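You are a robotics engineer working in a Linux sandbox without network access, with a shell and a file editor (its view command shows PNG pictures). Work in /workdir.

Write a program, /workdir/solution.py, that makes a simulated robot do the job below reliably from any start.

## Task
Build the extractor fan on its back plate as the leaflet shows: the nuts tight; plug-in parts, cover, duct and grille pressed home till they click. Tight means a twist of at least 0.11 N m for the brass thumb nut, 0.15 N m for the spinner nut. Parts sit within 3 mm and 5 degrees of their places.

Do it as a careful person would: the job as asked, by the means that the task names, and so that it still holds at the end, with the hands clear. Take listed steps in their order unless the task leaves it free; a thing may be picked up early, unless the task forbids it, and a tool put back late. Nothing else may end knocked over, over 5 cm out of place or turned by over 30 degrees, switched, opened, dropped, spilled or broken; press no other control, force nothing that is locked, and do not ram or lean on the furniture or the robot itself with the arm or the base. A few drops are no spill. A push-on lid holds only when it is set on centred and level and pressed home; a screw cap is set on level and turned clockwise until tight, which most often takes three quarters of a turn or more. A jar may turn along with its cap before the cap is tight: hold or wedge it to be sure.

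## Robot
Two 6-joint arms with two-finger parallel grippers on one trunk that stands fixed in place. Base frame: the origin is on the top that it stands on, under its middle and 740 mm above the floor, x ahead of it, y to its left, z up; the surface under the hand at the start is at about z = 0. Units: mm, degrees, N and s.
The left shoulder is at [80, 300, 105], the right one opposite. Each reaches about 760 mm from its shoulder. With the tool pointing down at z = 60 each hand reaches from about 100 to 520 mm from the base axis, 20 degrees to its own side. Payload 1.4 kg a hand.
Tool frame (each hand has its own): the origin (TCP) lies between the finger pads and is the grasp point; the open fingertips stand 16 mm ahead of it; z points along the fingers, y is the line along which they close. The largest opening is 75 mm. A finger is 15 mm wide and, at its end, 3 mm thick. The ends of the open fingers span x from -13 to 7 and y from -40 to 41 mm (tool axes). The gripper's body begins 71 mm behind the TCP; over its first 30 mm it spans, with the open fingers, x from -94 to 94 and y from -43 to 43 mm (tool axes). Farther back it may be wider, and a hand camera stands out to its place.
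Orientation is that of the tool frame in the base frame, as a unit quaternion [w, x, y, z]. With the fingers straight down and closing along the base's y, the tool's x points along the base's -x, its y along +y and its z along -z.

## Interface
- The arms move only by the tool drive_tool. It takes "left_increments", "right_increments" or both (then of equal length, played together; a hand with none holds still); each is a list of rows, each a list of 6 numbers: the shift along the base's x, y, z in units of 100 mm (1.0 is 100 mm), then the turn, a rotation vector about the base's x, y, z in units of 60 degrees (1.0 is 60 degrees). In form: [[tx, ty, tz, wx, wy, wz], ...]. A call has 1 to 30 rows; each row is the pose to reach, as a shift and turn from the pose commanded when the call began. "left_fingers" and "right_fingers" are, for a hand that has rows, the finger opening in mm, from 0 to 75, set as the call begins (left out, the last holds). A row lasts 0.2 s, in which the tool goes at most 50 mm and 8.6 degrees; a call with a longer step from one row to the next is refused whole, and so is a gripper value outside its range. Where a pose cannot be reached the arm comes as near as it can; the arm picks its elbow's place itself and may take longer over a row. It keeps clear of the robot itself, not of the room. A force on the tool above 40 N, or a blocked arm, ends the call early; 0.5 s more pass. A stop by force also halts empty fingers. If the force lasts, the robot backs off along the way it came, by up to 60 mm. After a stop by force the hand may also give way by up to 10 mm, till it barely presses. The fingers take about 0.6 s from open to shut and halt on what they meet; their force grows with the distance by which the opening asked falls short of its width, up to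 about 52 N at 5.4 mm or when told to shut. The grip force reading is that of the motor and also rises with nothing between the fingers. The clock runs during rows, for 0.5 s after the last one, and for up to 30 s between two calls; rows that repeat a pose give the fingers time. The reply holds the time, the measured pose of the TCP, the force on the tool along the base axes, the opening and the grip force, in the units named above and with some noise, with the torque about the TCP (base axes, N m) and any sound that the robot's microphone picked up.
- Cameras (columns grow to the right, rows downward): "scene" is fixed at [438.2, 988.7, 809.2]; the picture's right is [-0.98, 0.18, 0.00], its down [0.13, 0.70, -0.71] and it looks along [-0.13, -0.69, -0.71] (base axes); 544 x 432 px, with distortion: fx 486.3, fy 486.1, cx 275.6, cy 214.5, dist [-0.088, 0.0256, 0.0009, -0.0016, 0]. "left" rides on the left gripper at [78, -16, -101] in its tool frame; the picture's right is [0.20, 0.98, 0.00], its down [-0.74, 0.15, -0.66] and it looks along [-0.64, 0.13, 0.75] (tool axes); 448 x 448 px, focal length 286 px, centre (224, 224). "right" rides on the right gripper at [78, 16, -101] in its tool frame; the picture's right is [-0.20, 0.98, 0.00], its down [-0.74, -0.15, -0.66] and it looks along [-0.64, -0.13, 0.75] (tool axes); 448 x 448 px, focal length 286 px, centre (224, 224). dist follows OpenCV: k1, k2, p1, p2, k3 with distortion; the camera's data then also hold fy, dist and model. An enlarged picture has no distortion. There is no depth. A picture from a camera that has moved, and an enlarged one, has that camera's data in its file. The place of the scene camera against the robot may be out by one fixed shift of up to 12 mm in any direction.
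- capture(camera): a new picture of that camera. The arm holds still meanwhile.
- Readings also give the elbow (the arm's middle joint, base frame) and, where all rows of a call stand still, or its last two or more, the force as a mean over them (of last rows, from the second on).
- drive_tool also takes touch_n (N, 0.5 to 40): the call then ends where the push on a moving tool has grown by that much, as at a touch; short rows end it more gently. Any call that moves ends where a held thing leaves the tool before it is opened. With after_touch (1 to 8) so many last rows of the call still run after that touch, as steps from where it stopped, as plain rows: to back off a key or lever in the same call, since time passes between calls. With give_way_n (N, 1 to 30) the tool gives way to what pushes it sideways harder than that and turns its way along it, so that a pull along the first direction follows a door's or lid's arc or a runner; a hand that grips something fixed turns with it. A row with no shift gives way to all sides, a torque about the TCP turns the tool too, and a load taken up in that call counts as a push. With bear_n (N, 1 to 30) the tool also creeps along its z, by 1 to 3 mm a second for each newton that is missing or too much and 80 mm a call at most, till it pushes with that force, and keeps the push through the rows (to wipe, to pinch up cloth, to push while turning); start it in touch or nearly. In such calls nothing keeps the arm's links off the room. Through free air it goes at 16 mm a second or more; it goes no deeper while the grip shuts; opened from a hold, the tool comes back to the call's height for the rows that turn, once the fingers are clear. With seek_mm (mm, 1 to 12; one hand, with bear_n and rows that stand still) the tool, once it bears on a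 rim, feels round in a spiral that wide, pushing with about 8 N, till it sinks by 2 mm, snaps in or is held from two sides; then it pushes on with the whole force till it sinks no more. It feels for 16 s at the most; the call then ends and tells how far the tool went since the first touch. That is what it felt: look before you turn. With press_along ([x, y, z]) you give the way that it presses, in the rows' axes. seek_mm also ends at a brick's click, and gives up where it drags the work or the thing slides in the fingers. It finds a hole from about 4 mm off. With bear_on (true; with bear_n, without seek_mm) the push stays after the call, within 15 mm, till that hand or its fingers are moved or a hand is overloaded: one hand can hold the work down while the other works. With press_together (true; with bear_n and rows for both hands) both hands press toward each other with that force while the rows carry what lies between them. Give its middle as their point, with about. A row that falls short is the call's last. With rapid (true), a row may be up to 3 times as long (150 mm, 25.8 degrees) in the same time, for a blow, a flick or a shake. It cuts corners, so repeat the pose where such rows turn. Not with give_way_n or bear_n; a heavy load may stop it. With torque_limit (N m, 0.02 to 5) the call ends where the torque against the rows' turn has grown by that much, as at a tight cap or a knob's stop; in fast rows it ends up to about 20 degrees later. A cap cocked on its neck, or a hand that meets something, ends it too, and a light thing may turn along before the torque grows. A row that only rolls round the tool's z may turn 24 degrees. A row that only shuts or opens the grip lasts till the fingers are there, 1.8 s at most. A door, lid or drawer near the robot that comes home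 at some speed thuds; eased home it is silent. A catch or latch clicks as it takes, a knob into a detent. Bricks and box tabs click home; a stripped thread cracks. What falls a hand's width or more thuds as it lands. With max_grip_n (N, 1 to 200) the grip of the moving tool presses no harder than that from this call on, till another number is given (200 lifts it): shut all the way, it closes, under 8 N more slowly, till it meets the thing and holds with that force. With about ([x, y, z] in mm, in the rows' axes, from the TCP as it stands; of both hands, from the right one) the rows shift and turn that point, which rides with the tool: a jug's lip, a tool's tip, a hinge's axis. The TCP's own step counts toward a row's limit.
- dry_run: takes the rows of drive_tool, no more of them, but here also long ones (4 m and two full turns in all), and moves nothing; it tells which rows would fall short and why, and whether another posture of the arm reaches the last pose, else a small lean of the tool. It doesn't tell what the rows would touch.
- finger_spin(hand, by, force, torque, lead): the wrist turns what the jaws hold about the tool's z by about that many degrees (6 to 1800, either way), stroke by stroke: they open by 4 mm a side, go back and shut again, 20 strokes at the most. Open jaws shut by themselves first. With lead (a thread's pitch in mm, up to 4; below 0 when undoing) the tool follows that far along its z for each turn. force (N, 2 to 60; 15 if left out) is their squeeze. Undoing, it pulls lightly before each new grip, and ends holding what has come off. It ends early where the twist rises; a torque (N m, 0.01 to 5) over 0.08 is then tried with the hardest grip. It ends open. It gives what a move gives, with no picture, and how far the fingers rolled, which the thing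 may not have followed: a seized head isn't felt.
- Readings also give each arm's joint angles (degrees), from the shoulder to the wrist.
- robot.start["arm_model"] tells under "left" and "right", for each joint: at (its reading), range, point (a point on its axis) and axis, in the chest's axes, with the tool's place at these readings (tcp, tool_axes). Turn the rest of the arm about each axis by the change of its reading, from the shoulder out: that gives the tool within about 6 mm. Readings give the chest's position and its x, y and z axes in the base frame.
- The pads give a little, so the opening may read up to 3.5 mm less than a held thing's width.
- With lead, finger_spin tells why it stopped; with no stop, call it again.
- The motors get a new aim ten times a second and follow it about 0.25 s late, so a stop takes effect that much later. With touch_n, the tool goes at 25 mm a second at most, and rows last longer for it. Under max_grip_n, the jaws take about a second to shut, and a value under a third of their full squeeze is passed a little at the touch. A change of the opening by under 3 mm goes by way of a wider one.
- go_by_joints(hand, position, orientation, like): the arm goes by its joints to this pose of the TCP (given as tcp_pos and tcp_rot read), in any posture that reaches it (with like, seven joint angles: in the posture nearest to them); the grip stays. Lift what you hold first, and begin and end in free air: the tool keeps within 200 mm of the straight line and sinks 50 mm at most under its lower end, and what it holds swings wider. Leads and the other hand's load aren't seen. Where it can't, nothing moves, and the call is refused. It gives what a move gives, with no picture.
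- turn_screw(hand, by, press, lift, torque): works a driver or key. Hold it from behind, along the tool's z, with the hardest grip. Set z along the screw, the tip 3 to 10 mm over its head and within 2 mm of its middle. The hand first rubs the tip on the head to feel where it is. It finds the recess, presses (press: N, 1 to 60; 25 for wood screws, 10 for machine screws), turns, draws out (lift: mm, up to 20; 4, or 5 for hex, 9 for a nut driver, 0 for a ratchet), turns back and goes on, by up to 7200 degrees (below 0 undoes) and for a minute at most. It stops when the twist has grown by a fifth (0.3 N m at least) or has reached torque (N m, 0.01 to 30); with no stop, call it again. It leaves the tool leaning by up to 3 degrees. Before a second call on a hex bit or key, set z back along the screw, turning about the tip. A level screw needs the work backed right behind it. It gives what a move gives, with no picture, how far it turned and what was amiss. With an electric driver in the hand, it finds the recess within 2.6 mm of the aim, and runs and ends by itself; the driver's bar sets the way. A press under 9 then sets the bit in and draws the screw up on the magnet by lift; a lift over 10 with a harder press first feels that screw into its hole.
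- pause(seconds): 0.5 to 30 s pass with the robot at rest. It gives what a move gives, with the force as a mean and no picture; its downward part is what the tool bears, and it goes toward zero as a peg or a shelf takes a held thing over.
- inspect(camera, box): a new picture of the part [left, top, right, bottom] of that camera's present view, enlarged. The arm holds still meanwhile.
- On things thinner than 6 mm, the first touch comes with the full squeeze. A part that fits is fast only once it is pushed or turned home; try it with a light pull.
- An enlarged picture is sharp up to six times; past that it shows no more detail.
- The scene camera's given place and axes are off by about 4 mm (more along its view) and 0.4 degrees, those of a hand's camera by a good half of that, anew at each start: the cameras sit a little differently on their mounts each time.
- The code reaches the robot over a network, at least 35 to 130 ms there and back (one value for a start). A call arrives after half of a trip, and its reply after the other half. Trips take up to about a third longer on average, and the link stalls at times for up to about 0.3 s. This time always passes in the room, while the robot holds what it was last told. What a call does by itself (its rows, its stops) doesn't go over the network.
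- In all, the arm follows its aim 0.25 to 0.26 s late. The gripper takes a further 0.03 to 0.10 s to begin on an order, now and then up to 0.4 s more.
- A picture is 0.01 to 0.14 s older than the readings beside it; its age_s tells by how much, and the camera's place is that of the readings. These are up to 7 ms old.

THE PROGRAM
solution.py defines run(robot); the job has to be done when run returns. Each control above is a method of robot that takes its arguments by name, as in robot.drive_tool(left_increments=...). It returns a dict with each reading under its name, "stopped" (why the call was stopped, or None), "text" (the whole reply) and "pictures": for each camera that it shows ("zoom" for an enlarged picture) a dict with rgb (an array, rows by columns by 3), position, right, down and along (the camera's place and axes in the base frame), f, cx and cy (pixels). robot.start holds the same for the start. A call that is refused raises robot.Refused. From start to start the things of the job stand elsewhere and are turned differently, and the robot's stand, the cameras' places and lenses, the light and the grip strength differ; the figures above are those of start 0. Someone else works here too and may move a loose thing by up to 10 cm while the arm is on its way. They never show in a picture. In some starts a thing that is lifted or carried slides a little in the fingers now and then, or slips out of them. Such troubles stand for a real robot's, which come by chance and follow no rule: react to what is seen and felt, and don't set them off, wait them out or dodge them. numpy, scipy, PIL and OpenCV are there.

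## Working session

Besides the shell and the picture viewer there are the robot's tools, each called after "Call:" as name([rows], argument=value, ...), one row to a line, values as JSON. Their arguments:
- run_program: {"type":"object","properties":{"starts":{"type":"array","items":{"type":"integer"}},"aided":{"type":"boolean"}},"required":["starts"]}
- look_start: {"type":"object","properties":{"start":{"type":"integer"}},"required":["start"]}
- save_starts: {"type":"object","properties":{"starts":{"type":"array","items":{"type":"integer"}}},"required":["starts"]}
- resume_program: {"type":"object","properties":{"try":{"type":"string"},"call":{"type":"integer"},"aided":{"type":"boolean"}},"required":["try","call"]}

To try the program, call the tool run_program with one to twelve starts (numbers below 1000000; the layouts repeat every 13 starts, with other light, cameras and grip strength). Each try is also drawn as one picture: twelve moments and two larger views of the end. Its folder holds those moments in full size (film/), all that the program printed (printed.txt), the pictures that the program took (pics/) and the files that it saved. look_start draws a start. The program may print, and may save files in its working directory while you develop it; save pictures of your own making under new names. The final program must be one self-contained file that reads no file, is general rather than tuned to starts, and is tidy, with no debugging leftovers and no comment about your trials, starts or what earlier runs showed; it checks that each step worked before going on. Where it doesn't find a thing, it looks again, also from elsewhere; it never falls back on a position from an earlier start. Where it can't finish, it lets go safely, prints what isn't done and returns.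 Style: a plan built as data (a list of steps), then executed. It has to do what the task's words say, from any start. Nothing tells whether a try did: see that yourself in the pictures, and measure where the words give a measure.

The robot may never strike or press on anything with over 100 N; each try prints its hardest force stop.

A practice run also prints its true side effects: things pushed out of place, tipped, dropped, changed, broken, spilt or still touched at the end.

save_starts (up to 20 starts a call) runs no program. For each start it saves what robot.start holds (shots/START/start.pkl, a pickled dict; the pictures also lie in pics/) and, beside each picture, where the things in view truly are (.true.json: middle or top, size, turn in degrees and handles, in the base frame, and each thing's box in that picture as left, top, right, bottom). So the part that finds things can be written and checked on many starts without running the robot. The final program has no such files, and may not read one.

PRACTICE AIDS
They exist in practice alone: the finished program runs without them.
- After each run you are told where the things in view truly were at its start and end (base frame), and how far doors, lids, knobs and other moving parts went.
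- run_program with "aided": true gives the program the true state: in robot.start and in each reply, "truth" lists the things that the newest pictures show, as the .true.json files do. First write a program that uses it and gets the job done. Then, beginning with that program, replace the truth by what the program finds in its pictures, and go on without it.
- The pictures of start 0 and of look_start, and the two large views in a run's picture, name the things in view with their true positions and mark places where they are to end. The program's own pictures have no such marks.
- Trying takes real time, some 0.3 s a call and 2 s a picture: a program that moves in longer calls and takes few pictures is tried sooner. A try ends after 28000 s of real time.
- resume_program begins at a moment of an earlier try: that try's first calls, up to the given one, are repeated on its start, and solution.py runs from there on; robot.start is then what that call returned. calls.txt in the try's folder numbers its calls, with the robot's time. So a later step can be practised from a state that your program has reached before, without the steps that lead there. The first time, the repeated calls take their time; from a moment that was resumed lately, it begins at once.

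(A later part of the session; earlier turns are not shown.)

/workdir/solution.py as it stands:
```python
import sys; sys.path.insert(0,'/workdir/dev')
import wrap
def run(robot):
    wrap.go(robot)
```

```bash
cd /workdir; sed -n 255,320p src/j_survey.py; cat src/g_room.py src/h_grips.py src/i_bench.py
```

```text
                best = result.move @ body.T, result
        return best

    def look_closer(self, look):
        """Takes enlarged pictures of the doubtful parts that the newest look shows."""
        for part in self.loose:
            if part.merit < SURE and self.lacking(part.kind) > 0 and look.sees(part.body().middle, self.scenery(but=[part])):
                T, found = self.measure_loose(look.arm, part, 12)
                if found.match > 0.62:
                    part.T, part.merit = standing(*T[:2, 3], yaw_of(T)), found.match
                else:
                    part.merit *= 0.8
        self.sift([], look)

    def search(self, wanted, tries):
        """Looks around, so many times at the most, for as long as something is wanted."""
        for _ in range(tries):
            if not wanted():
                break
            look = self.look_around(self.interest(), self.arms)
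            self.notice(look)
            self.look_closer(look)

    def find(self, kind):
        """The loose parts of a kind, the one that was seen best first."""
        def found():
            return sorted((part for part in self.loose if part.kind is kind and part.merit >= SURE), key=lambda part: -part.merit)

        self.search(lambda: not found(), 30)
        if not found():
            raise Stuck(f"no {kind.name} is to be seen")
        return found()

    def find_leaflet(self):
        """Puts the leaflet where all looks so far agree with it best, if they show enough of it."""
        self.leaflet = None
        leaflets = [T for look in self.looks for T in look.leaflets() if 450 < T[0, 3] < 950]
        if leaflets:
            merits = sum(look.printed(self.scenery(unsure=True), leaflets) for look in self.looks)
            if merits.max() > 1.0:
                self.leaflet = leaflets[merits.argmax()]

    def sight_plate(self, look):
        """Adds a picture to those that gauge its arm, if it shows the plate."""
        found = acquire_plate(look.view, look.camera, look.arm.chain.mount, look.opening, self.gauge.plate)
        if found:
            self.gauge.sightings.append(Sighting(look.arm, look.q, found[0], found[1].spread, found[1].match))
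            self.gauge.solve()
            self.plate = self.gauge.plate

    def viewpoints(self, arm, target):
        """Free postures from which an arm's camera looks down at a point."""
        space = self.space(arm)
        ways = product((0, -35, 35, -70, 70, -100, 100), (0, 15, 30, 45), (0, -20, 20), (220, 280, 340))
        return [q for q in (gaze(arm.chain, target, *way) for way in ways)
                if space.free(q, 30, 60) and unit(arm.chain.camera(q)[:3, 3] - target)[2] > 0.55]

    def calibrate(self, arm, wanted):
        """Looks at the plate from postures that differ as much as they can."""
        options = self.viewpoints(arm, carry(self.plate, (25, 0, DECK)))
        for _ in range(wanted + 5):
            taken = [s.q for s in self.gauge.sightings if s.arm is arm]
            if len(taken) >= wanted or not options:
                break
            novelty = [min(norm((q - old) * (1, 1, 1, 1, 1.5, 0.5)) for old in taken or [arm.q]) for q in options]
            q = options.pop(np.argmax(novelty))


# ---------------------------------------------------------------------------------------------- free space

TRAVEL_HEIGHT, TRAVEL_MARGIN = 105.0, 25.0
ARM_GUARD = 45.0  # The robot will not bring its arms nearer to each other than this.


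def arm_balls(chain, q):
    """Balls (x, y, z, radius) that cover the arm behind the hand: the camera and wrist first, the upper arm last."""
    (shoulder, elbow, joint, middle), T = chain.skeleton(q)
    aside = -16 * chain.side
    hand = carry(T, [(84, aside, -108), (50, aside, -118), (18, aside, -122), (-44, 0, -120)])
    links = [a + (b - a) * share for a, b in ((joint, elbow), (elbow, shoulder)) for share in (0, 0.2, 0.4, 0.6, 0.8)]
    return np.c_[np.vstack([hand, middle, links]), [22, 16, 16, 48, 42, 42, 36, 36, 36, 42, 50, 42, 38, 38, 42]]


def distance_to(bodies, points, radii=0.0, limit=40.0):
    """The least distance, up to limit, between some balls and some bodies."""
    radii = np.broadcast_to(radii, len(points))
    low, high = points.min(0) - radii.max(), points.max(0) + radii.max()
    for body in bodies:
        model, middle = body.model, body.middle
        if norm(middle - np.clip(middle, low, high)) < model.reach + limit:
            own = (points - body.T[:3, 3]) @ body.T[:3, :3]
            to_box = norm(own - np.clip(own, model.low, model.high))
            near = to_box - radii < limit
            if near.any():
                apart = model.distance(own[near])
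                limit = min(limit, (np.where(to_box[near] > 0, np.maximum(apart, to_box[near]), apart) - radii[near]).min())
    return limit


@dataclass
class Space:
    """What one arm must keep clear of, with its fingers at some opening and a load (a body in the tool's frame)."""
    arm: Arm
    bodies: list
    other_arm: np.ndarray
    opening: float
    load: Body = None
    floor: float = 4.0

    def points(self, T):
        cloud = hand_model(round(self.opening)).cloud
        return carry(T, cloud if self.load is None else np.vstack([cloud, carry(self.load.T, self.load.model.cloud)]))

    def measure(self, q):
        """The clearance from all things, the height of the hand's or the load's lowest point, and the tool's place."""
        T, balls = self.arm.chain.tool(q), arm_balls(self.arm.chain, q)
        points = self.points(T)
        behind_fingers = np.flatnonzero(hand_model(round(self.opening)).cloud[:, 2] < -40)
        clear = min(distance_to(self.bodies, points), distance_to(self.bodies, balls[:10, :3], balls[:10, 3]),
                    min((balls[:10, 2] - balls[:10, 3]).min(), points[behind_fingers, 2].min()) - self.floor)
        coarse = np.c_[points[::12], np.full(len(points[::12]), 8.0)]
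        for one, other in ((np.vstack([coarse, balls]), self.other_arm), (np.vstack([coarse, balls[:4]]), balls[11:])):
            clear = min(clear, (norm(one[:, None, :3] - other[:, :3]) - one[:, 3:] - other[:, 3]).min())
        return clear, points[:, 2].min(), T[:3, 3]

    def free(self, q, margin=TRAVEL_MARGIN, height=TRAVEL_MARGIN):
        if q is None:
            return False
        clear, low, _ = self.measure(q)
        return clear >= margin and low >= height

    def raised(self, q, height, reach=np.inf):
        """Joint angles that lift everything held to the height, drawn in to reach, with as little tilt as will do."""
        T = self.arm.chain.tool(q)
        out = (T[:3, 3] - T[:3, :3] @ WRIST_TO_TCP - self.arm.chain.base) * (1, 1, 0)
        T = shifted(T, -unit(out) * max(0, norm(out) - reach))
        for tilt in range(0, 61, 6):
            tilted = pose(T[:3, 3], turn(np.cross(unit(out), Z) * tilt) @ T[:3, :3])
            lifted = self.arm.chain.solve(shifted(tilted, Z * max(0, height - self.points(tilted)[:, 2].min())))
            if lifted is not None:
                return lifted
        return q

    def detours(self, start, goal):
        """Corners through which a path may run, the plainest first."""
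        def drawn_back(q):
            further = self.arm.chain.solve(self.arm.chain.tool(q) @ pose(-45 * Z))
            return [q] if further is None else [q, further]

        yield []
        for height, reach in ((120, np.inf), (160, np.inf), (130, 330), (220, np.inf), (190, 270), (300, 330)):
            for leave, come in product(drawn_back(start), drawn_back(goal)):
                first, last = self.raised(leave, height, reach), self.raised(come, height, reach)
                for middle in ([], [np.r_[first[:4], last[4:]]], [np.r_[last[:4], first[4:]]]):
                    yield [leave, first, *middle, last, come]
                yield [leave, self.raised(leave, 120), first, last, self.raised(come, 120), come]

    def route(self, start, goal):
        """A path of joint angles that runs high and clear of everything, with less margin if need be; or None."""
        ends, known = [self.measure(q) for q in (start, goal)], {}

        def leeway(q):
            """The share of the wanted clearance that a posture has; less is wanted near the two ends."""
            key = q.round(2).tobytes()
            if key not in known:
                clear, low, at = self.measure(q)
                wanted = min(TRAVEL_MARGIN, *(c - 3 + 0.12 * norm(at - p) for c, _, p in ends))
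                high = min(TRAVEL_HEIGHT, *(h - 12 + 0.6 * norm((at - p)[:2]) for _, h, p in ends))
                known[key] = (low >= high) * (1.0 if clear >= wanted else clear / max(wanted, 3))
            return known[key]

        for share in (1.0, 0.7, 0.45):
            for via in self.detours(start, goal):
                corners = [start, *via, goal]
                path = [q for a, b in zip(corners, corners[1:]) if a is not b
                        for q in np.linspace(a, b, int(abs(b - a).max() / 3) + 2)[1:]]
                if all(leeway(q) >= share for q in path[::4] + path):
                    return path or [goal]
        return None


# ---------------------------------------------------------------------------------------------- grips

@dataclass
class Hold:
    """A place to grip a part: where the fingertips' middle goes, the way they close (an azimuth) and the width.

    Fingers that come askew by some degrees turn the part by so much as they shut. A curved wall settles in the
    middle of the pads, which lies some mm `aside` of their tips. A hold that costs over 10 serves only to carry.
    """
    at: tuple
    azimuth: float
    width: float
    cost: float = 0.0
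    skew: float = 0.0
    aside: float = 0.0


def all_round(height, width):
    return [Hold((0, 0, height), azimuth, width) for azimuth in range(0, 360, 12)]


def across_box(height, along_x, along_y):
    """Holds on opposite faces of a box; those that come askew are for where the arm cannot reach otherwise."""
    return [Hold((0, 0, height + 5 * bool(skew)), azimuth, along_y if azimuth % 180 else along_x, abs(skew), skew)
            for azimuth in range(0, 360, 90) for skew in (0, -15, 15, -30, 30) if azimuth % 180 or abs(skew) < 30]


@dataclass(eq=False)
class Kind:
    """A kind of part, with its weight in N. It looks the same after a turn by `period` degrees (0: any turn)."""
    name: str
    count: int
    weight: float
    period: float
    hues: tuple
    holds: list

    @property
    def model(self):
        return MODELS[self.name]

    @cached_property
    def bulk(self):
        """The side of a square that is about as large as the part looks."""
        grid = np.mgrid[-120:120:1.0, -120:120:1.0].reshape(2, -1).T
        eye = 3000 * unit(np.array([1.0, 0.5, 1.6]))
        rays = unit(grid @ np.linalg.svd(eye[None])[2][1:] - eye)
        return np.sqrt((cast([Body(self.model, np.eye(4))], eye, rays)[2] >= 0).sum())


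KINDS = {kind.name: kind for kind in (
    Kind("grommet", 3, 0.0, 0, ("black", "grey"), all_round(2.5, 16)),
    Kind("motor", 1, 1.5, 120, ("black", "grey", "wood"), all_round(18, 42)),
    Kind("thumb nut", 3, 0.2, 0, ("yellow", "wood"), all_round(13, 17)),
    Kind("damp sensor", 1, 0.1, 180, ("black", "grey"), across_box(12, 20, 18)),
    Kind("timer", 1, 0.1, 180, ("red",), across_box(14, 28, 16)),
    Kind("capacitor", 1, 0.1, 0, ("yellow", "wood"), all_round(15, 18)),
    Kind("cover", 1, 0.5, 180, ("grey",), [Hold((0, y, 33 if skew else 20), azimuth, 44, abs(y) / 3 + abs(skew), skew)
                                           for y, azimuth, skew in product(range(-48, 49, 12), (0, 180), (0, -12, 12, -24, 24))]),
    Kind("impeller", 1, 0.4, 60, ("blue",), all_round(19.5, 38.5)),
    Kind("spinner nut", 1, 0.1, 0, ("grey",), all_round(3, 26)),
    Kind("duct", 1, 1.2, 0, ("grey",), [Hold(61 * heading(azimuth) + 64 * Z, azimuth + flip, 3, aside=-5)
                                        for azimuth in range(0, 360, 12) for flip in (0, 180)]),
    Kind("grille", 1, 0.5, 0, ("grey",), all_round(12.5, 34.5)))}


@dataclass(eq=False)
class Part:
    """A part and its pose: in the base frame when loose, the tool's when held, and the plate's when fitted."""
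    kind: Kind
    T: np.ndarray
    merit: float = 0.0

    def body(self, frame=np.eye(4), unsure=False):
        return Body(self.kind.model, frame @ self.T, unsure)


def backed(T, by):
    return T @ pose((0, 0, -by))


@dataclass(eq=False)
class Grip:
    """The tool's pose in a part's frame, and how far back along the fingers its approach begins."""
    kind: Kind
    T: np.ndarray
    tilt: float
    width: float
    back: float
    cost: float
    askew: np.ndarray

    @property
    def only_to_carry(self):
        return self.cost - abs(self.tilt) > 10

    @property
    def opening(self):
        return round(np.clip(self.width + 16 + abs(yaw_of(self.askew)), 32, 75))

    def on(self, T, back=0.0):
        """The pose of the open hand at a part that stands at T, or so far back along the fingers."""
        return backed(T @ self.askew @ self.T, back)

    @cached_property
    def fits(self):
        """Whether the open hand is clear of the part itself."""
        hand, T = hand_model(self.opening), self.on(np.eye(4))
        return min(self.kind.model.distance(carry(T, hand.cloud)).min(),
                   hand.distance(carry(inverse(T), self.kind.model.cloud)).min()) > 1.2


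TILTS = (0, 8, -8, 15, -15, 24, -24, 31, -31, 38, -38, 44, -44, 50, -50, -56, -62)


@lru_cache(None)
def grips_of(kind):
    """The grips of a kind of part, the upright ones first. A grip is tilted about the line along which it closes."""
    grips = []
    for hold in kind.holds:
        for tilt in TILTS:
            R = turn(Z * (hold.azimuth - 90)) @ turn(Y * tilt) @ DOWN
            tcp = np.array(hold.at, float) - R @ (hold.aside, 0, TIP - 4)
            tcp[2] += hold.at[2] - min((tcp + R @ (x, 0, TIP))[2] for x in (FINGER[0][1], 7))
            back = min(kind.model.high[2] - hold.at[2] + 15, 38) / -R[2, 2]
            askew = pose(hold.at, turn(Z * hold.skew)) @ inverse(pose(hold.at))
            grips.append(Grip(kind, pose(tcp, R), tilt, hold.width, back, abs(tilt) + hold.cost, askew))
    return sorted(grips, key=lambda grip: grip.cost)


# ---------------------------------------------------------------------------------------------- bench

# Where the leaflet, and where any part, may stand as long as it has not been found.
FAR_SIDE = Body(Model([block((365, 1000), (-800, 800), (0, 300), GREY, step=99)]), np.eye(4))
LOW_AIR = Body(Model([block((-300, 1000), (-800, 800), (0, 95), GREY, step=99)]), np.eye(4))
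CELLS = np.array([(x, y, 10.0) for x in range(-30, 781, 30) for y in range(-480, 721, 30)])


def around(point, spread):
    """A weight for each cell that falls off with the distance from a point."""
    return np.exp(-0.5 * (norm((CELLS - point)[:, :2]) / spread) ** 2)


class Trouble(Exception):
    """A step did not work out, and may be tried afresh."""


class Stuck(Exception):
    """The job cannot go on."""


class Bench:
    """What is known of the table and the things on it, and the moves between them."""

    def __init__(self, robot):
        self.robot = robot
        self.arms = self.left, self.right = Arm(robot, "left"), Arm(robot, "right")
        self.gauge = Gauge(self.arms)
        self.plate = self.work = self.leaflet = self.table = None
        self.loose, self.fitted = [], []
        self.unknown, self.unseen = [FAR_SIDE, LOW_AIR], np.ones(len(CELLS))

    def fixtures(self):
        bodies = [Body(MAST, np.eye(4), True)] + [Body(ARM_FOOT, pose(arm.ideal.base), True) for arm in self.arms]
        return bodies + ([] if self.leaflet is None else [Body(LEAFLET, self.leaflet, True)])

    def assembly(self, unsure=False):
        if self.plate is None:
            return []
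        return [Body(PLATE, self.plate, unsure)] + [part.body(self.plate, unsure) for part in self.fitted]

    def scenery(self, but=(), unsure=False):
        return self.fixtures() + self.assembly(unsure) + [part.body(unsure=unsure) for part in self.loose if part not in but]

    def other(self, arm):
        return self.right if arm is self.left else self.left

    def space(self, arm, opening=None, but=(), loaded=True):
        other = self.other(arm)
        return Space(arm, self.scenery(but) + self.unknown, arm_balls(other.chain, other.q) + (0, 0, 0, ARM_GUARD),
                     arm.opening if opening is None else opening, arm.held.body() if loaded and arm.held else None)

    def ways(self, arm, goal, fingers):
        """Clear paths to some joint angles: straight there, and by way of the parked posture."""
        space = self.space(arm, max(arm.opening, fingers))
        for stops in ([goal], [PARKED, goal]) if goal is not None else ():
            legs = [space.route(start, end) for start, end in zip([arm.q] + stops, stops)]
            if None not in legs:
                yield sum(legs, [])

    def way(self, arm, goal, fingers=0, beyond=()):
        """A clear path that the robot allows, as it does the postures beyond its end; or None."""
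        return next((path for path in self.ways(arm, goal, fingers) if arm.allows([*path, *beyond])), None)

    def check_hold(self, arm):
        """Makes sure that the held part is still between the fingers."""
        if arm.held and arm.opening < 1.2:
            name, arm.held = arm.held.kind.name, None
            self.unseen = np.maximum(self.unseen, 3 * around(arm.tool[:3, 3], 80))
            raise Trouble(f"the {name} has slipped out of the fingers")

    def check_move(self, arm, stopped):
        if stopped:
            arm.rest(1.0)
        self.check_hold(arm)
        if stopped:
            raise Trouble(f"the {arm.name} arm was stopped: {stopped}")

    def travel(self, arm, goal, fingers=None):
        """Moves an arm through free air to some joint angles."""
        arm.anchor()
        path = self.way(arm, goal, fingers or 0) or next(self.ways(arm, goal, fingers or 0), None)
        if path is None:
            raise Trouble(f"the {arm.name} arm has no clear way")
        arm.droop = np.zeros(6)
        self.check_move(arm, arm.follow(path, fingers=fingers))

    def slide(self, arm, goal, speed=12.0):
        """Moves the tool straight to a pose."""
        path = arm.line(goal)
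        if path is None:
            raise Trouble(f"the {arm.name} arm cannot reach")
        self.check_move(arm, arm.follow(path, speed))

    def back_off(self, arm):
        """Lifts a hand till it is clear of everything."""
        arm.anchor()
        for _ in range(3):
            path = arm.line(shifted(arm.tool, 25 * Z)) or arm.line(backed(arm.tool, 25))
            if path and not self.space(arm).free(arm.q, 8, 10):
                self.check_move(arm, arm.follow(path, 8.0))

    def close_view(self, arm, points, least=75):
        """An enlarged picture of some points."""
        pixels = WIDE_F * (lambda p: p[:, :2] / np.maximum(p[:, 2:], 1))(carry(inverse(arm.camera), points)) + WIDE_SIZE / 2
        side = np.clip(np.ptp(pixels, axis=0).max() + 24, least, WIDE_SIZE)
        corner = np.clip((pixels.min(0) + pixels.max(0) - side) / 2, 0, WIDE_SIZE - side)
        return arm.picture([int(v) for v in (*corner, *(corner.astype(int) + int(side)))])

    def hand(self, arm):
        return Body(hand_model(round(arm.opening)), arm.tool, unsure=True)

    def park(self, arm):
        if abs(PARKED - arm.q).max() > 5:
            self.travel(arm, PARKED)
```

```bash
cd /workdir; for k in 38 39 40 41 42 44 45 46 47 48 49 50; do echo "== $k (L$((k%13)))"; grep -A1 SURVEY runs/044_start$k/log.txt | head -2 | cut -c1-400; done; cat dev/wrap.py | head -80
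```

```text
== 38 (L12)
  178 SURVEY 12 looks 11 sightings; plate [424.3 168.6] -135.0 leaflet (array([751.2,   5.6]), np.float64(164.5)) capa(473,-6|0.77) cove(174,-188|0.83) damp(98,24|0.76) duct(720,273|0.88) gril(606,440|0.92) grom(230,198|0.97) grom(139,-36|0.91) grom(385,328|0.82) impe(315,-68|0.87) moto(222,91|0.53) spin(376,433|0.75) thum(511,277|0.81) thum(173,136|0.80) thum(533,97|0.67) time(97,-115|0.87)
  178 STEP 0 grommet
== 39 (L0)
  204 SURVEY 12 looks 11 sightings; plate [424.2 169.3] -134.9 leaflet (array([666.2, -60.7]), np.float64(-134.7)) capa(84,87|0.72) cove(308,-297|0.84) damp(187,-58|0.82) duct(641,231|0.89) gril(457,463|0.87) grom(251,350|0.80) grom(399,338|0.75) grom(605,433|0.70) impe(317,-98|0.90) moto(252,43|0.58) spin(193,-132|0.69) thum(527,68|0.75) thum(150,111|0.73) thum(345,295|0.62) time(208,192|0.65)
  204 STEP 0 grommet
== 40 (L1)
  310 SURVEY 12 looks 11 sightings; plate [380.1 319.3] -89.7 leaflet (array([721. , 279.5]), np.float64(-91.9)) capa(487,-125|0.72) cove(651,-29|0.85) damp(160,-56|0.84) duct(460,530|0.85) gril(177,557|0.80) grom(194,235|0.90) grom(504,352|0.89) impe(448,60|0.89) moto(307,25|0.70) spin(161,36|0.71) thum(139,276|0.83) thum(386,433|0.77) thum(374,493|0.76) time(348,134|0.85)
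  310 STEP 0 grommet
== 41 (L2)
  246 SURVEY 12 looks 11 sightings; plate [389.6 133.5] -135.0 leaflet (array([ 599.9, -114.4]), np.float64(-130.5)) capa(77,17|0.68) cove(272,-255|0.93) damp(160,-117|0.68) duct(603,219|0.89) duct(608,218|0.82) gril(329,446|0.88) grom(257,237|0.94) grom(536,89|0.84) grom(683,342|0.82) impe(302,-106|0.70) moto(125,195|0.51) spin(253,176|0.86) thum(463,255|0.79) thum(236,-15|0.79) thum(268,5|0.79) 
  246 STEP 0 grommet
== 42 (L3)
  174 SURVEY 12 looks 11 sightings; plate [425.1  98.6] -134.5 leaflet (array([ 593., -201.]), np.float64(-130.6)) capa(15,-113|0.74) cove(314,-73|0.79) damp(125,-84|0.76) duct(639,211|0.88) gril(510,379|0.82) grom(332,275|0.94) grom(234,251|0.87) grom(103,120|0.73) impe(208,-339|0.69) moto(196,90|0.63) spin(502,-53|0.81) thum(313,235|0.75) thum(486,192|0.71) thum(593,-4|0.52) time(104,-13|0.78)
  174 STEP 0 grommet
== 44 (L5)
  165 SURVEY 12 looks 11 sightings; plate [380. 120.] -89.7 leaflet (array([715.4, 184.8]), np.float64(-87.2)) capa(276,-217|0.76) cove(659,-80|0.65) damp(481,-294|0.88) duct(466,340|0.88) gril(256,441|0.93) grom(240,135|0.96) grom(206,285|0.95) grom(189,42|0.90) impe(468,-142|0.59) moto(319,-136|0.81) spin(104,71|0.58) thum(535,161|0.80) thum(124,-53|0.79) thum(178,-50|0.75) time(254,-7|0.91)
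  165 STEP 0 grommet
== 45 (L6)
  157 SURVEY 12 looks 11 sightings; plate [378.7 223.6] -89.9 leaflet (array([708.6, 192.7]), np.float64(-90.8)) capa(266,-199|0.64) cove(536,-172|0.70) damp(232,-14|0.81) duct(499,426|0.89) gril(301,429|0.78) grom(320,40|0.94) grom(278,77|0.80) grom(454,553|0.51) impe(508,18|0.73) moto(385,-89|0.61) spin(228,191|0.90) thum(243,253|0.92) thum(221,110|0.79) thum(538,301|0.70) time(503,177|0.89)
  157 STEP 0 grommet
== 46 (L7)
  176 SURVEY 12 looks 11 sightings; plate [424.9  98.8] -134.8 leaflet (array([ 631.5, -164.4]), np.float64(-139.1)) capa(151,-120|0.64) cove(241,-69|0.83) damp(315,-312|0.79) duct(666,217|0.89) gril(545,434|0.95) grom(259,127|0.96) grom(392,257|0.84) grom(251,230|0.84) impe(346,-138|0.90) moto(509,-52|0.60) spin(217,1|0.84) thum(112,-31|0.76) thum(305,257|0.73) thum(190,130|0.61) time(17,-138|0.8
  176 STEP 0 grommet
== 47 (L8)
  176 SURVEY 12 looks 11 sightings; plate [380.5 221.7] -90.0 leaflet (array([713.6, 178.2]), np.float64(-93.2)) capa(244,-170|0.61) cove(452,-289|0.86) damp(528,123|0.77) duct(461,452|0.84) gril(178,483|0.72) grom(213,166|0.92) grom(153,196|0.89) grom(320,402|0.84) impe(365,-19|0.86) moto(387,-159|0.63) spin(249,248|0.92) thum(480,-62|0.83) thum(299,-145|0.79) thum(549,195|0.73) time(649,-128|0.8
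  176 STEP 0 grommet
== 48 (L9)
  160 SURVEY 12 looks 11 sightings; plate [424.7  99.6] -135.1 leaflet (array([ 621.2, -185.4]), np.float64(-137.2)) capa(110,123|0.76) cove(139,-119|0.93) damp(221,163|0.82) duct(712,192|0.83) gril(492,432|0.74) grom(533,185|0.90) grom(174,-3|0.89) grom(423,303|0.70) impe(362,-137|0.83) moto(358,355|0.64) spin(292,232|0.68) thum(398,252|0.88) thum(219,-9|0.83) thum(307,180|0.80) time(290,-18|0.88
  160 STEP 0 grommet
== 49 (L10)
  182 SURVEY 12 looks 11 sightings; plate [460.  133.6] -134.7 leaflet (array([ 690.3, -110.1]), np.float64(-138.5)) capa(306,149|0.65) cove(239,-233|0.82) damp(299,-115|0.75) duct(683,254|0.88) gril(545,372|0.78) grom(388,250|0.83) grom(645,102|0.76) grom(196,208|0.76) impe(461,-72|0.77) moto(201,6|0.53) spin(328,-0|0.85) thum(512,3|0.77) thum(343,272|0.67) thum(617,54|0.64) time(372,-122|0.84)
  182 STEP 0 grommet
== 50 (L11)
  197 SURVEY 12 looks 11 sightings; plate [379.6 220.4] -89.3 leaflet (array([716.8, 209.2]), np.float64(-88.9)) capa(249,-93|0.70) cove(529,-196|0.92) damp(122,6|0.74) duct(430,443|0.88) gril(189,545|0.86) grom(138,247|0.85) grom(268,38|0.82) grom(266,202|0.72) impe(371,-104|0.59) moto(544,128|0.59) spin(313,-288|0.62) thum(206,65|0.78) thum(206,205|0.77) thum(150,209|0.70) time(201,-47|0.76)
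  197 STEP 0 grommet
"""Logging around the program: log.txt, dNNN.pkl (fits, drawn on demand by dev/d.py), states."""
from xlib import *
import traceback
G=dict(clock=0,n=0,pics=0,calls=0,b=None); fits=[]
def log(*a):
    with open('log.txt','a') as f: print('%5.0f'%G['clock'],*a,file=f)
def r1(v,n=1): return np.round(np.asarray(v,float),n)+0.0
def hook(cls,name):
    old=getattr(cls,name)
    def deco(f):
        setattr(cls,name,lambda *a,**k:f(old,*a,**k)); return f
    return deco
@hook(Arm,'note')
def _(old,a,reply):
    old(a,reply); G['clock']=reply['clock']; G['calls']+=1; e=extra(a)
    if e and G['calls']>2 or reply.get('stopped'): log('      reply',a.name,'w',a.opening,r1(a.tool[:3,3]),'F',reply[a.name+'_wrist_force'],'|',reply['stopped'],'|',[x[:150] for x in e])
    return reply
@hook(Arm,'picture')
def _(old,a,box=None):
    v=old(a,box); G['pics']+=1; v.no=G['pics']; return v
@hook(Arm,'pulse')
def _(old,a,step):
    q=a.q; st=a.pulse_start.copy(); old(a,step); G['pulses']=G.get('pulses',0)+1
    open('pulses.txt','a').write(json.dumps([a.name,q.tolist(),step.tolist(),(a.q-q).tolist(),st.tolist(),a.held and a.held.kind.name])+'\n')
@hook(Arm,'follow')
def _(old,a,path,*p,**k):
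    q0=a.q; r=old(a,path,*p,**k)
    if not r: open('lags.txt','a').write(json.dumps([a.name,a.held and a.held.kind.name,a.q.tolist(),(a.q-path[-1]).tolist(),np.sign(path[-1]-([q0]+list(path))[-2]).tolist(),(a.strain(Z,a.held.body().middle) if a.held else np.zeros(6)).tolist(),a.held and a.held.kind.weight])+'\n')
    return r
@hook(Arm,'trim')
def _(old,a,goal,point,*p,**k):
    G['pulses']=0; r=old(a,goal,point,*p,**k); e=gap(goal@pose(point),a.tool@pose(point))
    log('    trim',G['pulses'],'pulses, off',r1(e),*(('droop',r1(a.droop)) if a.droop.any() else ())); return r
@hook(S,'fit')
def _(old,views,cam,t,o,*a):
    r=old(views,cam,t,o,*a); fits.append((views,cam,[x.moved(r.move) for x in t],o,r)); del fits[:-20]
    if t[0].model is PLATE: G['plate']=r; G['views']=views
    return r
KEY={id(m):k for k,m in MODELS.items()}|{id(PLATE):'plate',id(LEAFLET):'leaflet',id(MAST):'mast',id(ARM_FOOT):'foot'}
def dump(b,arm,views,targets):
    G['n']+=1; os.makedirs('d',exist_ok=True)
    with open('d/%03d.pkl'%G['n'],'wb') as f:
        pickle.dump(dict(pics=[v.no for v in views],cam=arm.camera,tool=arm.tool,opening=arm.opening,targets=[(KEY[id(t.model)],t.T) for t in targets],
            loose=[(p.kind.name,p.T) for p in b.loose],held=arm.held and (arm.held.kind.name,arm.held.T),work=b.work,fitted=[(p.kind.name,p.T) for p in b.fitted]),f)
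    return 'd%03d'%G['n']
def listing(b): return ' '.join('%s(%.0f,%.0f|%.2f)'%(p.kind.name[:4],*p.T[:2,3],p.merit) for p in sorted(b.loose,key=lambda p:p.kind.name))
@hook(Surveyor,'look')
def _(old,b,arm):
    l=old(b,arm); log('    look',arm.name,'pic',l.view.no,r1(arm.camera[:3,3],0)); return l
@hook(Surveyor,'notice')
def _(old,b,look):
    was=list(b.loose); old(b,look); f=lambda p:'%s(%.0f,%.0f|%.2f)'%(p.kind.name,*p.T[:2,3],p.merit)
    near=lambda p,L:any(q.kind is p.kind and norm(q.T[:2,3]-p.T[:2,3])<15 for q in L)
    new=[f(p) for p in b.loose if not near(p,was)]; gone=[f(p) for p in was if not near(p,b.loose)]
    if new or gone: log('    notice pic',look.view.no,'+',*new,'-',*gone)
@hook(Surveyor,'survey')
def _(old,b):
    G['b']=b; old(b); log('SURVEY',len(b.looks),'looks',len(b.gauge.sightings),'sightings; plate',r1(b.plate[:2,3]),r1(yaw_of(b.plate)),'leaflet',b.leaflet is not None and (r1(b.leaflet[:2,3]),r1(yaw_of(b.leaflet))),listing(b)); save(b,'survey')
@hook(Surveyor,'measure_loose')
def _(old,b,arm,part,span):
    fits.clear(); T,r=old(b,arm,part,span)
    log('   loose',part.kind.name,'m %.2f'%r.match,r.count,'moved',r1(gap(part.T,T)),dump(b,arm,fits[-1][0],[Body(part.kind.model,T)]) if fits else ''); return T,r
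@hook(Handler,'pick')
def _(old,b,arm,part,grip):
    log('  pick',arm.name,part.kind.name,r1(part.T[:2,3],0),'tilt',grip.tilt,'skew',round(yaw_of(grip.askew))); old(b,arm,part,grip)
    log('   held w',arm.opening,'m %.2f'%arm.held.merit,'off',r1(gap(inverse(grip.T),arm.held.T)),dump(b,arm,fits[-1][0],[arm.held.body(arm.tool)]))
@hook(Handler,'watch_held')
def _(old,b,arm,view,others):
    fits.clear(); T=arm.held.T; m=old(b,arm,view,others); G['held']=m
    if len(fits)>1: log('   WATCH m %.2f'%fits[0][4].match,'best %.2f'%max(f[4].match for f in fits[1:]),'moved',r1(gap(T,arm.held.T)),dump(b,arm,[view],[arm.held.body(arm.tool)]))
    return m
@hook(Handler,'put_down')
def _(old,b,arm,*a):
    log('  put_down',arm.name,arm.held.kind.name); old(b,arm,*a); log('   put at',r1(b.loose[-1].T[:2,3],0))
@hook(Fitter,'sight')
def _(old,b,step,seat,doubt):
    w=b.work; a=b.left; fits.clear()
    try: views=old(b,step,seat,doubt)
    except Trouble:
        log('   sight FAILED m %.2f'%G['plate'].match,dump(b,a,G['views'],[Body(PLATE,b.work)]+[p.body(b.work) for p in b.fitted]+([a.held.body(a.tool)] if a.held else []))); raise
```

```bash
cd /workdir; sed -n 80,200p dev/wrap.py | cut -c1-260; cat dev/lib.py | head -40 | cut -c1-200; cat dev/xlib.py | cut -c1-220
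```

```text
        log('   sight FAILED m %.2f'%G['plate'].match,dump(b,a,G['views'],[Body(PLATE,b.work)]+[p.body(b.work) for p in b.fitted]+([a.held.body(a.tool)] if a.held else []))); raise
    r=G['plate']
    d=dump(b,a,views,[Body(PLATE,b.work)]+[p.body(b.work) for p in b.fitted]+([a.held.body(a.tool)] if a.held else []))
    rel=inverse(b.work@seat)@a.tool@a.held.T if a.held else None
    log('   sight m %.2f'%r.match,r.count,'jump',r1(gap(w@seat,b.work@seat)[:3]),*(('held %.2f'%G['held'],'rel',r1(rel[:3,3]),'lean',r1(np.degrees(rel[:2,2])),'yaw %.1f'%yaw_of(rel)) if a.held else ()),d); return views
@hook(Fitter,'fit_fitted')
def _(old,b,part,views,doubt):
    T,r=old(b,part,views,doubt); log('   fitted?',part.kind.name,'m %.2f'%r.match,r.count,'off',r1(gap(part.T,T)),'sd',r1(r.spread)); return T,r
@hook(Fitter,'bear_down')
def _(old,b,seat,h,force):
    a=b.left; old(b,seat,h,force); rel=inverse(b.work@seat)@a.tool@a.held.T
    log('   push to',h,force,'N -> rel',r1(rel[:3,3]),'F',a.reply['left_wrist_force'],'catches',b.catches,'w',a.opening)
@hook(Arm,'drive')
def _(old,a,aims,fingers=None,**k):
    r=old(a,aims,fingers,**k)
    if fingers==0 and not a.held and 'max_grip_n' in k and G.get('screw'): log('    stroke',k,'z %.1f'%a.tool[2,3],'q6 %.0f'%a.q[5],'w',a.opening,'g',a.reply[a.name+'_grasp_force'],'Mz',a.reply[a.name+'_moment'][2],[t for t in tru(a,'nut') if t[0][2]>30 and no
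    return r
@hook(Fitter,'install')
def _(old,b,step):
    log('STEP',PLAN.index(step),step.name)
    try: old(b,step)
    except (Stuck,Trouble,b.robot.Refused) as e: log('TROUBLE',repr(e),[f.name for f in traceback.extract_tb(e.__traceback__) if f.name not in('_','<lambda>')]); raise
    save(b,'s%02d'%PLAN.index(step),False)
@hook(Fitter,'screw')
def _(old,b,step,seat):
    G['screw']=1
    try: old(b,step,seat)
    finally: G['screw']=0
class Stop(BaseException): pass
LIMIT=dict(clock=3300,tries=5)
@hook(Fitter,'empty_hands')
def _(old,b):
    G['tries']=G.get('tries',0)+1
    if G['clock']>LIMIT['clock']: log('TIME LIMIT'); raise Stop
    old(b)
    if G['tries']>LIMIT['tries'] and G.get('step'): raise Stop
@hook(Arm,'allows')
def _(old,a,path):
    r=old(a,path)
    if not r: log('    guard refuses',a.name,r1(path[-1],0))
    return r
@hook(Fitter,'press_on')
def _(old,b,button,wanted):
    old(b,button,wanted); log('   press_on',r1(button[:3,3]),'catches',b.catches)
@hook(Fitter,'persist')
def _(old,b,action,*a):
    if not a: return old(b,action)
    G['tries']=0; G['step']=1; step=a[0]
    try: old(b,action,step)
    except Stop:
        if G['clock']>LIMIT['clock']: raise
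        log('SKIPPED',step.name); print('SKIPPED',step.name); save(b,'skip%02d'%PLAN.index(step),False)
        if step.name in('motor',): raise
    finally: G['step']=0
def go(robot):
    S.print=lambda *a:(log('PRINT',*a),'Fitted' in str(a[0])[:7] or print(*a))
    t=time.process_time()
    try: S.run(robot)
    except Stop: pass
    except BaseException:
        log('CRASH',traceback.format_exc())
        if G['b']: save(G['b'],'crash',False)
        raise
    log('END cpu %.0f'%(time.process_time()-t),G['calls'],'calls',G['pics'],'pics',__import__('resource').getrusage(0).ru_maxrss//1024,'MB')
import glob,types,sys,os,numpy as np,cv2,importlib.util
from PIL import Image
def source(): return ''.join(open(f).read() for f in sorted(glob.glob('/workdir/src/*.py')))
def load():
    if 'S_mod' in sys.modules: return sys.modules['S_mod']
    path='S_src.py' if '/runs/' in os.getcwd() and os.path.exists('solution.py') and not os.path.exists('S_src.py') else '/tmp/S_%d.py'%os.getpid()
    open(path,'w').write(source()); sys.dont_write_bytecode=True
    spec=importlib.util.spec_from_file_location('S_mod',os.path.abspath(path)); m=importlib.util.module_from_spec(spec); sys.modules['S_mod']=m; spec.loader.exec_module(m); return m
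np.set_printoptions(precision=2,suppress=True,linewidth=200)
def overlay(S,view,cam,targets,others,scale=1,col=(0,255,255),im=None):
    if im is None: im=cv2.resize(view.rgb,None,fx=scale,fy=scale,interpolation=cv2.INTER_CUBIC)
    for t in targets:
        e=S.expected_edges(view,cam,t,[x for x in targets if x is not t]+others)
        if not len(e.points): continue
        for p in e.pixels(cam)[0]:
            x,y=np.round((p+.5)*scale-.5).astype(int); im[y,x]=col
            if scale>=2: im[y-1:y+1,x-1:x+1]=col
    return im
def sheet(ims,out,cols=3):
    h=max(i.shape[0] for i in ims);w=max(i.shape[1] for i in ims);rows=-(-len(ims)//cols)
    W=np.zeros((h*rows,w*cols,3),np.uint8)
    for k,i in enumerate(ims): W[k//cols*h:k//cols*h+i.shape[0],k%cols*w:k%cols*w+i.shape[1]]=i
    Image.fromarray(W).save(out)
"""Helpers for experiments: from xlib import *"""
import sys,os,pickle,time,json; sys.path.insert(0,'/workdir/dev')
from mock import S,NAMES,lib
globals().update({k:v for k,v in vars(S).items() if not k.startswith('__')})
def truth_parts(b,layout):
    for t in json.load(open(f'/workdir/shots/{layout}/pics/000_scene.true.json'))['things']:
        T=standing(*t['centre'][:2],t['yaw'])
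        if 'leaflet' in t['name']: b.leaflet=T
        else: b.loose.append(Part(KINDS[NAMES[t['name']]],T@pose((0,-11*(t['name']=='fan motor'),0)),0.8))
class P(pickle.Pickler):
    def persistent_id(s,o):
        if o is s.robot: return 'robot'
        if isinstance(o,Kind): return o.name
    def reducer_override(s,o):
        if isinstance(o,View): return (_view,(o.rgb,o.f,o.centre,o.read))
        return NotImplemented
def _view(rgb,f,c,read): return View(dict(rgb=rgb,f=f,cx=c[0]+.5,cy=c[1]+.5,position=read[:3,3],right=read[:3,0],down=read[:3,1],along=read[:3,2]))
class U(pickle.Unpickler):
    def persistent_load(s,i): return s.robot if i=='robot' else KINDS[i]
def save(b,name,looks=True):
    for a in b.arms: a.reply={k:v for k,v in a.reply.items() if k!='pictures'}
    keep=b.looks
    if not looks: b.looks=[replace(l,view=None) for l in keep]
    with open(name+'.state','wb') as f: p=P(f); p.robot=b.robot; p.dump(b)
    b.looks=keep
def restore(robot,path):
    u=U(open(path,'rb')); u.robot=robot; b=u.load()
    r=robot.pause(seconds=0.5)
    for a in b.arms:
        q=a.q; a.note(r)
        if abs(q-a.q).max()>.25: print('restore: q differs',a.name,a.q-q)
    return b
def offline(path):
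    u=U(open(path,'rb')); u.robot=None; return u.load()
def show(views,cam,targets,others,name):
    lib.sheet([lib.overlay(S,v,cam,targets,others,2) for v in views],name,2)
def extra(a): return [l for l in a.reply['text'].split('\n') if l and ('out of reach' in l or not l.startswith(('left','right','clock','chest')))]
def tru(a,name): return [(t['centre'],t['yaw'],t['tilt']) for t in a.reply.get('truth',[]) if name in t['name']]
def pic(path):
    from PIL import Image
    p=json.load(open(path.replace('.png','.json'))); p['rgb']=np.array(Image.open(path).convert('RGB')); return View(p)
def layout_of(robot):
    mine={(t['name'],tuple(t['centre'])) for t in robot.start['truth']}
    return max(range(13),key=lambda l:len(mine&{(t['name'],tuple(t['centre'])) for t in json.load(open(f'/workdir/shots/{l}/pics/000_scene.true.json'))['things']}))
```

```bash
cd /workdir; grep -n "TROUBLE\|SKIP" runs/044_start39/log.txt | cut -c1-200; grep -v "    look\|stroke" runs/044_start39/log.txt | grep -A22 "STEP 12" | cut -c1-200; grep -v "    look\|stroke" runs/044_start39/log.txt | grep -A16 "STEP 3" | cut -c1-200
```

```text
63:  315 TROUBLE Trouble('the grommet needs another grip') ['install', 'fetch', 'pick', 'reach_for']
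85:  365 TROUBLE Trouble('the motor is not where it was') ['install', 'fetch', 'pick', 'reach_for']
122:  584 TROUBLE Trouble('the motor is not where it was') ['install', 'fetch', 'pick', 'reach_for']
339: 1667 TROUBLE Trouble('the spinner nut is not where it was') ['install', 'fetch', 'pick', 'reach_for']
353: 1705 TROUBLE Trouble('the spinner nut is not where it was') ['install', 'fetch', 'pick', 'reach_for']
362: 1718 TROUBLE Trouble('the spinner nut is not where it was') ['install', 'fetch', 'pick', 'reach_for']
375: 1750 TROUBLE Trouble('the spinner nut is not where it was') ['install', 'fetch', 'pick', 'reach_for']
382: 1763 TROUBLE Trouble('the spinner nut is not where it was') ['install', 'fetch', 'pick', 'reach_for']
384: 1763 SKIPPED spinner nut
 1661 STEP 12 spinner nut
 1661   pick left spinner nut [ 192. -129.] tilt -15 skew 0
 1667    loose spinner nut m 0.37 74 moved [-1.2 -0.5 -1.   0.   0.   0.1] d084
 1667 TROUBLE Trouble('the spinner nut is not where it was') ['install', 'fetch', 'pick', 'reach_for']
 1667 PRINT Trying again: the spinner nut is not where it was.
 1667 STEP 12 spinner nut
 1675    loose spinner nut m 0.41 72 moved [ 1.1  1.6  2.   0.   0.  -0.6] d085
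 1678    loose spinner nut m 0.50 67 moved [-0.6 -0.6 -0.7  0.   0.   0.2] d086
 1682    loose spinner nut m 0.29 56 moved [-1.3  1.   0.3  0.   0.  -0.1] d087
 1691     notice pic 206 + spinner nut(194,-131|0.54) -
 1699   pick left spinner nut [ 194. -131.] tilt -15 skew 0
 1705    loose spinner nut m 0.48 46 moved [-3.3  1.6 -1.6  0.   0.  -0.1] d088
 1705 TROUBLE Trouble('the spinner nut is not where it was') ['install', 'fetch', 'pick', 'reach_for']
 1705 PRINT Trying again: the spinner nut is not where it was.
 1705 STEP 12 spinner nut
 1709    loose spinner nut m 0.40 72 moved [-0.1 -0.9 -1.2  0.   0.  -5.3] d089
 1714   pick left spinner nut [ 191. -129.] tilt -15 skew 0
 1718    loose spinner nut m 0.29 75 moved [-2.6 -1.6 -1.5  0.   0.  -0.2] d090
 1718 TROUBLE Trouble('the spinner nut is not where it was') ['install', 'fetch', 'pick', 'reach_for']
 1718 PRINT Trying again: the spinner nut is not where it was.
 1718 STEP 12 spinner nut
 1728    loose spinner nut m 0.42 70 moved [-0.8 -0.7 -0.9  0.   0.  -0.4] d091
 1734     notice pic 216 + spinner nut(190,-128|0.33) -
 1734    loose spinner nut m 0.29 74 moved [ 0.6 -1.5 -1.2  0.   0.   0.1] d092
 1741     notice pic 218 + spinner nut(193,-132|0.65) -
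 1746   pick left spinner nut [ 193. -132.] tilt -15 skew 0
 1750    loose spinner nut m 0.43 75 moved [-2.4  2.6 -1.3  0.   0.   0.2] d093
 1750 TROUBLE Trouble('the spinner nut is not where it was') ['install', 'fetch', 'pick', 'reach_for']
 1750 PRINT Trying again: the spinner nut is not where it was.
 1750 STEP 12 spinner nut
 1755   pick left spinner nut [ 192. -130.] tilt -15 skew 0
 1763    loose spinner nut m 0.37 73 moved [-5.  -0.6  0.1  0.   0.   0.1] d094
 1763 TROUBLE Trouble('the spinner nut is not where it was') ['install', 'fetch', 'pick', 'reach_for']
 1763 PRINT Trying again: the spinner nut is not where it was.
 1763 SKIPPED spinner nut
 1763 PRINT Fitted: spinner nut
 1763 STEP 13 duct
 1769   pick left duct [641. 231.] tilt -31 skew 0
 1773    loose duct m 0.88 122 moved [ 0.  -1.3 -0.5  0.1 -0.3  0.5] d095
 1779     trim 3 pulses, off [ 0.4  0.1  1.9  0.2 -0.5  0.2] droop [ 0.   0.  -0.6  0.   0.   0. ]
 1785    WATCH m 0.55 best 0.57 moved [0. 0. 0. 0. 0. 0.] d096
 1785    held w 3.6 m 0.55 off [ 4.4  0.  -1.8  0.9 -0.3 -0.3] d097
 1790   put_down left duct
 1800     trim 0 pulses, off [-0.7  1.1  3.1  0.4  0.2  0. ]
 1807    put at [179.  20.]
 1807   pick left duct [179.  20.] tilt -15 skew 0
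 1811    loose duct m 0.90 182 moved [-1.3  0.7 -1.7  0.   0.  -0.5] d098
 1816     trim 2 pulses, off [-0.3  0.   1.6  0.  -0.5  0.2]
 1822    held w 3.3 m 0.94 off [ 0.6  1.4 -3.1 -1.2 -0.4  0.8] d099
 1827    sight m 0.96 344 jump [-0.7  0.  -0.6] held 0.77 rel [-3.   1.6 92.4] lean [ 0.7 -0.2] yaw 0.5 d100
 1831    WATCH m 0.54 best 0.59 moved [0. 0. 0. 0. 0. 0.] d101
 1831    sight m 0.77 301 jump [ 1.  -0.6 -0.6] held 0.54 rel [-1.8  1.4 20.7] lean [ 0.  -0.3] yaw 0.5 d102
  359 STEP 3 motor
  359   pick left motor [252.  43.] tilt 0 skew 0
  365    loose motor m 0.44 660 moved [-2.3  0.6 -1.6  0.2 -0.1  0.1] d022
  365 TROUBLE Trouble('the motor is not where it was') ['install', 'fetch', 'pick', 'reach_for']
  365 PRINT Trying again: the motor is not where it was.
  365 STEP 3 motor
  371    loose motor m 0.49 710 moved [ 1.3  0.  -1.2  0.  -0.1 -0.2] d023
  560     notice pic 84 + motor(255,43|0.39) -
  560    loose motor m 0.60 677 moved [-0.6 -1.3 -0.2 -0.2  0.1  0. ] d024
  576   pick left motor [253.  43.] tilt 0 skew 0
  584    loose motor m 0.46 570 moved [-2.7  1.5 -1.5  0.1 -0.2  0.2] d025
  584 TROUBLE Trouble('the motor is not where it was') ['install', 'fetch', 'pick', 'reach_for']
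  584 PRINT Trying again: the motor is not where it was.
  584 STEP 3 motor
  590    loose motor m 0.44 717 moved [-1.5  1.  -0.9  0.1  0.   0.1] d026
  601     notice pic 92 + motor(252,43|0.38) -
  601    loose motor m 0.48 708 moved [ 0.   0.5 -0.6  0.1  0.1 -0.2] d027
  615   pick left motor [253.  44.] tilt 0 skew 0
  620    loose motor m 0.51 614 moved [-1.1  0.4 -1.6 -0.1 -0.1  0.3] d028
  628     trim 4 pulses, off [ 0.3 -1.   1.8  0.   0.2 -0.2]
  634    held w 40.4 m 0.60 off [ 0.4  0.4  0.6 -0.3  0.   0.3] d029
  645    sight m 0.85 941 jump [-0.7  0.2 -0.4] held 0.58 rel [ 0.7  0.9 32.8] lean [-0.1  0.2] yaw -0.4 d030
  647    sight m 0.82 857 jump [ 0.  -0.3  0.4] held 0.58 rel [ 0.  -0.7 18.9] lean [-0.1  0.3] yaw 0.2 d031
  657     trim 10 pulses, off [ 0.6 -0.3  3.  -0.2 -0.3  0. ]
  657    sight m 0.83 835 jump [ 0.2  0.2 -0.2] held 0.60 rel [ 0.   0.6 18.1] lean [ 0.  -0.3] yaw 0.0 d032
  658     trim 1 pulses, off [ 0.3 -0.1  2.8  0.1 -0.2 -0.1]
  662    push to 7 3.0 N -> rel [-0.2 -1.   0.4] F [5.7, -2.3, 1.4] catches 0 w 40.7
  664    push to 0.0 3.0 N -> rel [-1.2 -1.1 -1.1] F [3.4, -1.6, 5.6] catches 0 w 40.9
  670    sight m 0.81 1140 jump [-0.8 -0.3  0. ] d033
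  670    fitted? motor m 0.51 933 off [-0.9 -0.5 -0.7 -0.4  0.2  0. ] sd [0.1 0.1 0.1 0.1 0.1 0.1]
```

```bash
cd /workdir; cat dev/d.py | cut -c1-240; python dev/d.py 044_start39 84 88 90 22 25 28
```

```text
"""python dev/d.py RUN n1 n2 ... [-w]: draws dumps (close view only unless -w) to /tmp/d.png"""
from xlib import *
import glob,re
def files(run): return sorted([f for f in glob.glob(run+'/pics/*.png') if not os.path.basename(f).startswith('000_')],key=lambda f:int(os.path.basename(f).split('_')[0]))
def model(k): return {'plate':PLATE,'leaflet':LEAFLET}.get(k) or MODELS[k]
def load(run,n):
    d=pickle.load(open(f'{run}/d/{int(n):03d}.pkl','rb')); F=files(run); d['views']=[pic(F[k-1]) for k in d['pics']]
    d['bodies']=[Body(model(k),T) for k,T in d['targets']]; d['hand']=Body(hand_model(round(d['opening'])),d['tool'],True); return d
def gamma(v,g=.6):
    v.rgb=(255*(v.rgb/255.)**g).astype(np.uint8); return v
if __name__=='__main__':
    a=sys.argv[1:]; wide='-w' in a; raw='-r' in a; a=[x for x in a if x[0]!='-']; ims=[]; run=None
    for n in a:
        if not n.isdigit(): run='/workdir/runs/'+n; continue
        d=load(run,n)
        for v in d['views'] if wide else d['views'][-1:]:
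            im=lib.overlay(S,gamma(v),d['cam'],[] if raw else d['bodies'],[d['hand']],1); im=cv2.resize(im,(448,448)); cv2.putText(im,n,(5,20),0,.7,(255,255,0),2); ims.append(im)
    lib.sheet(ims,'/tmp/d.png',min(len(ims),4 if len(ims)>6 else 3))
```

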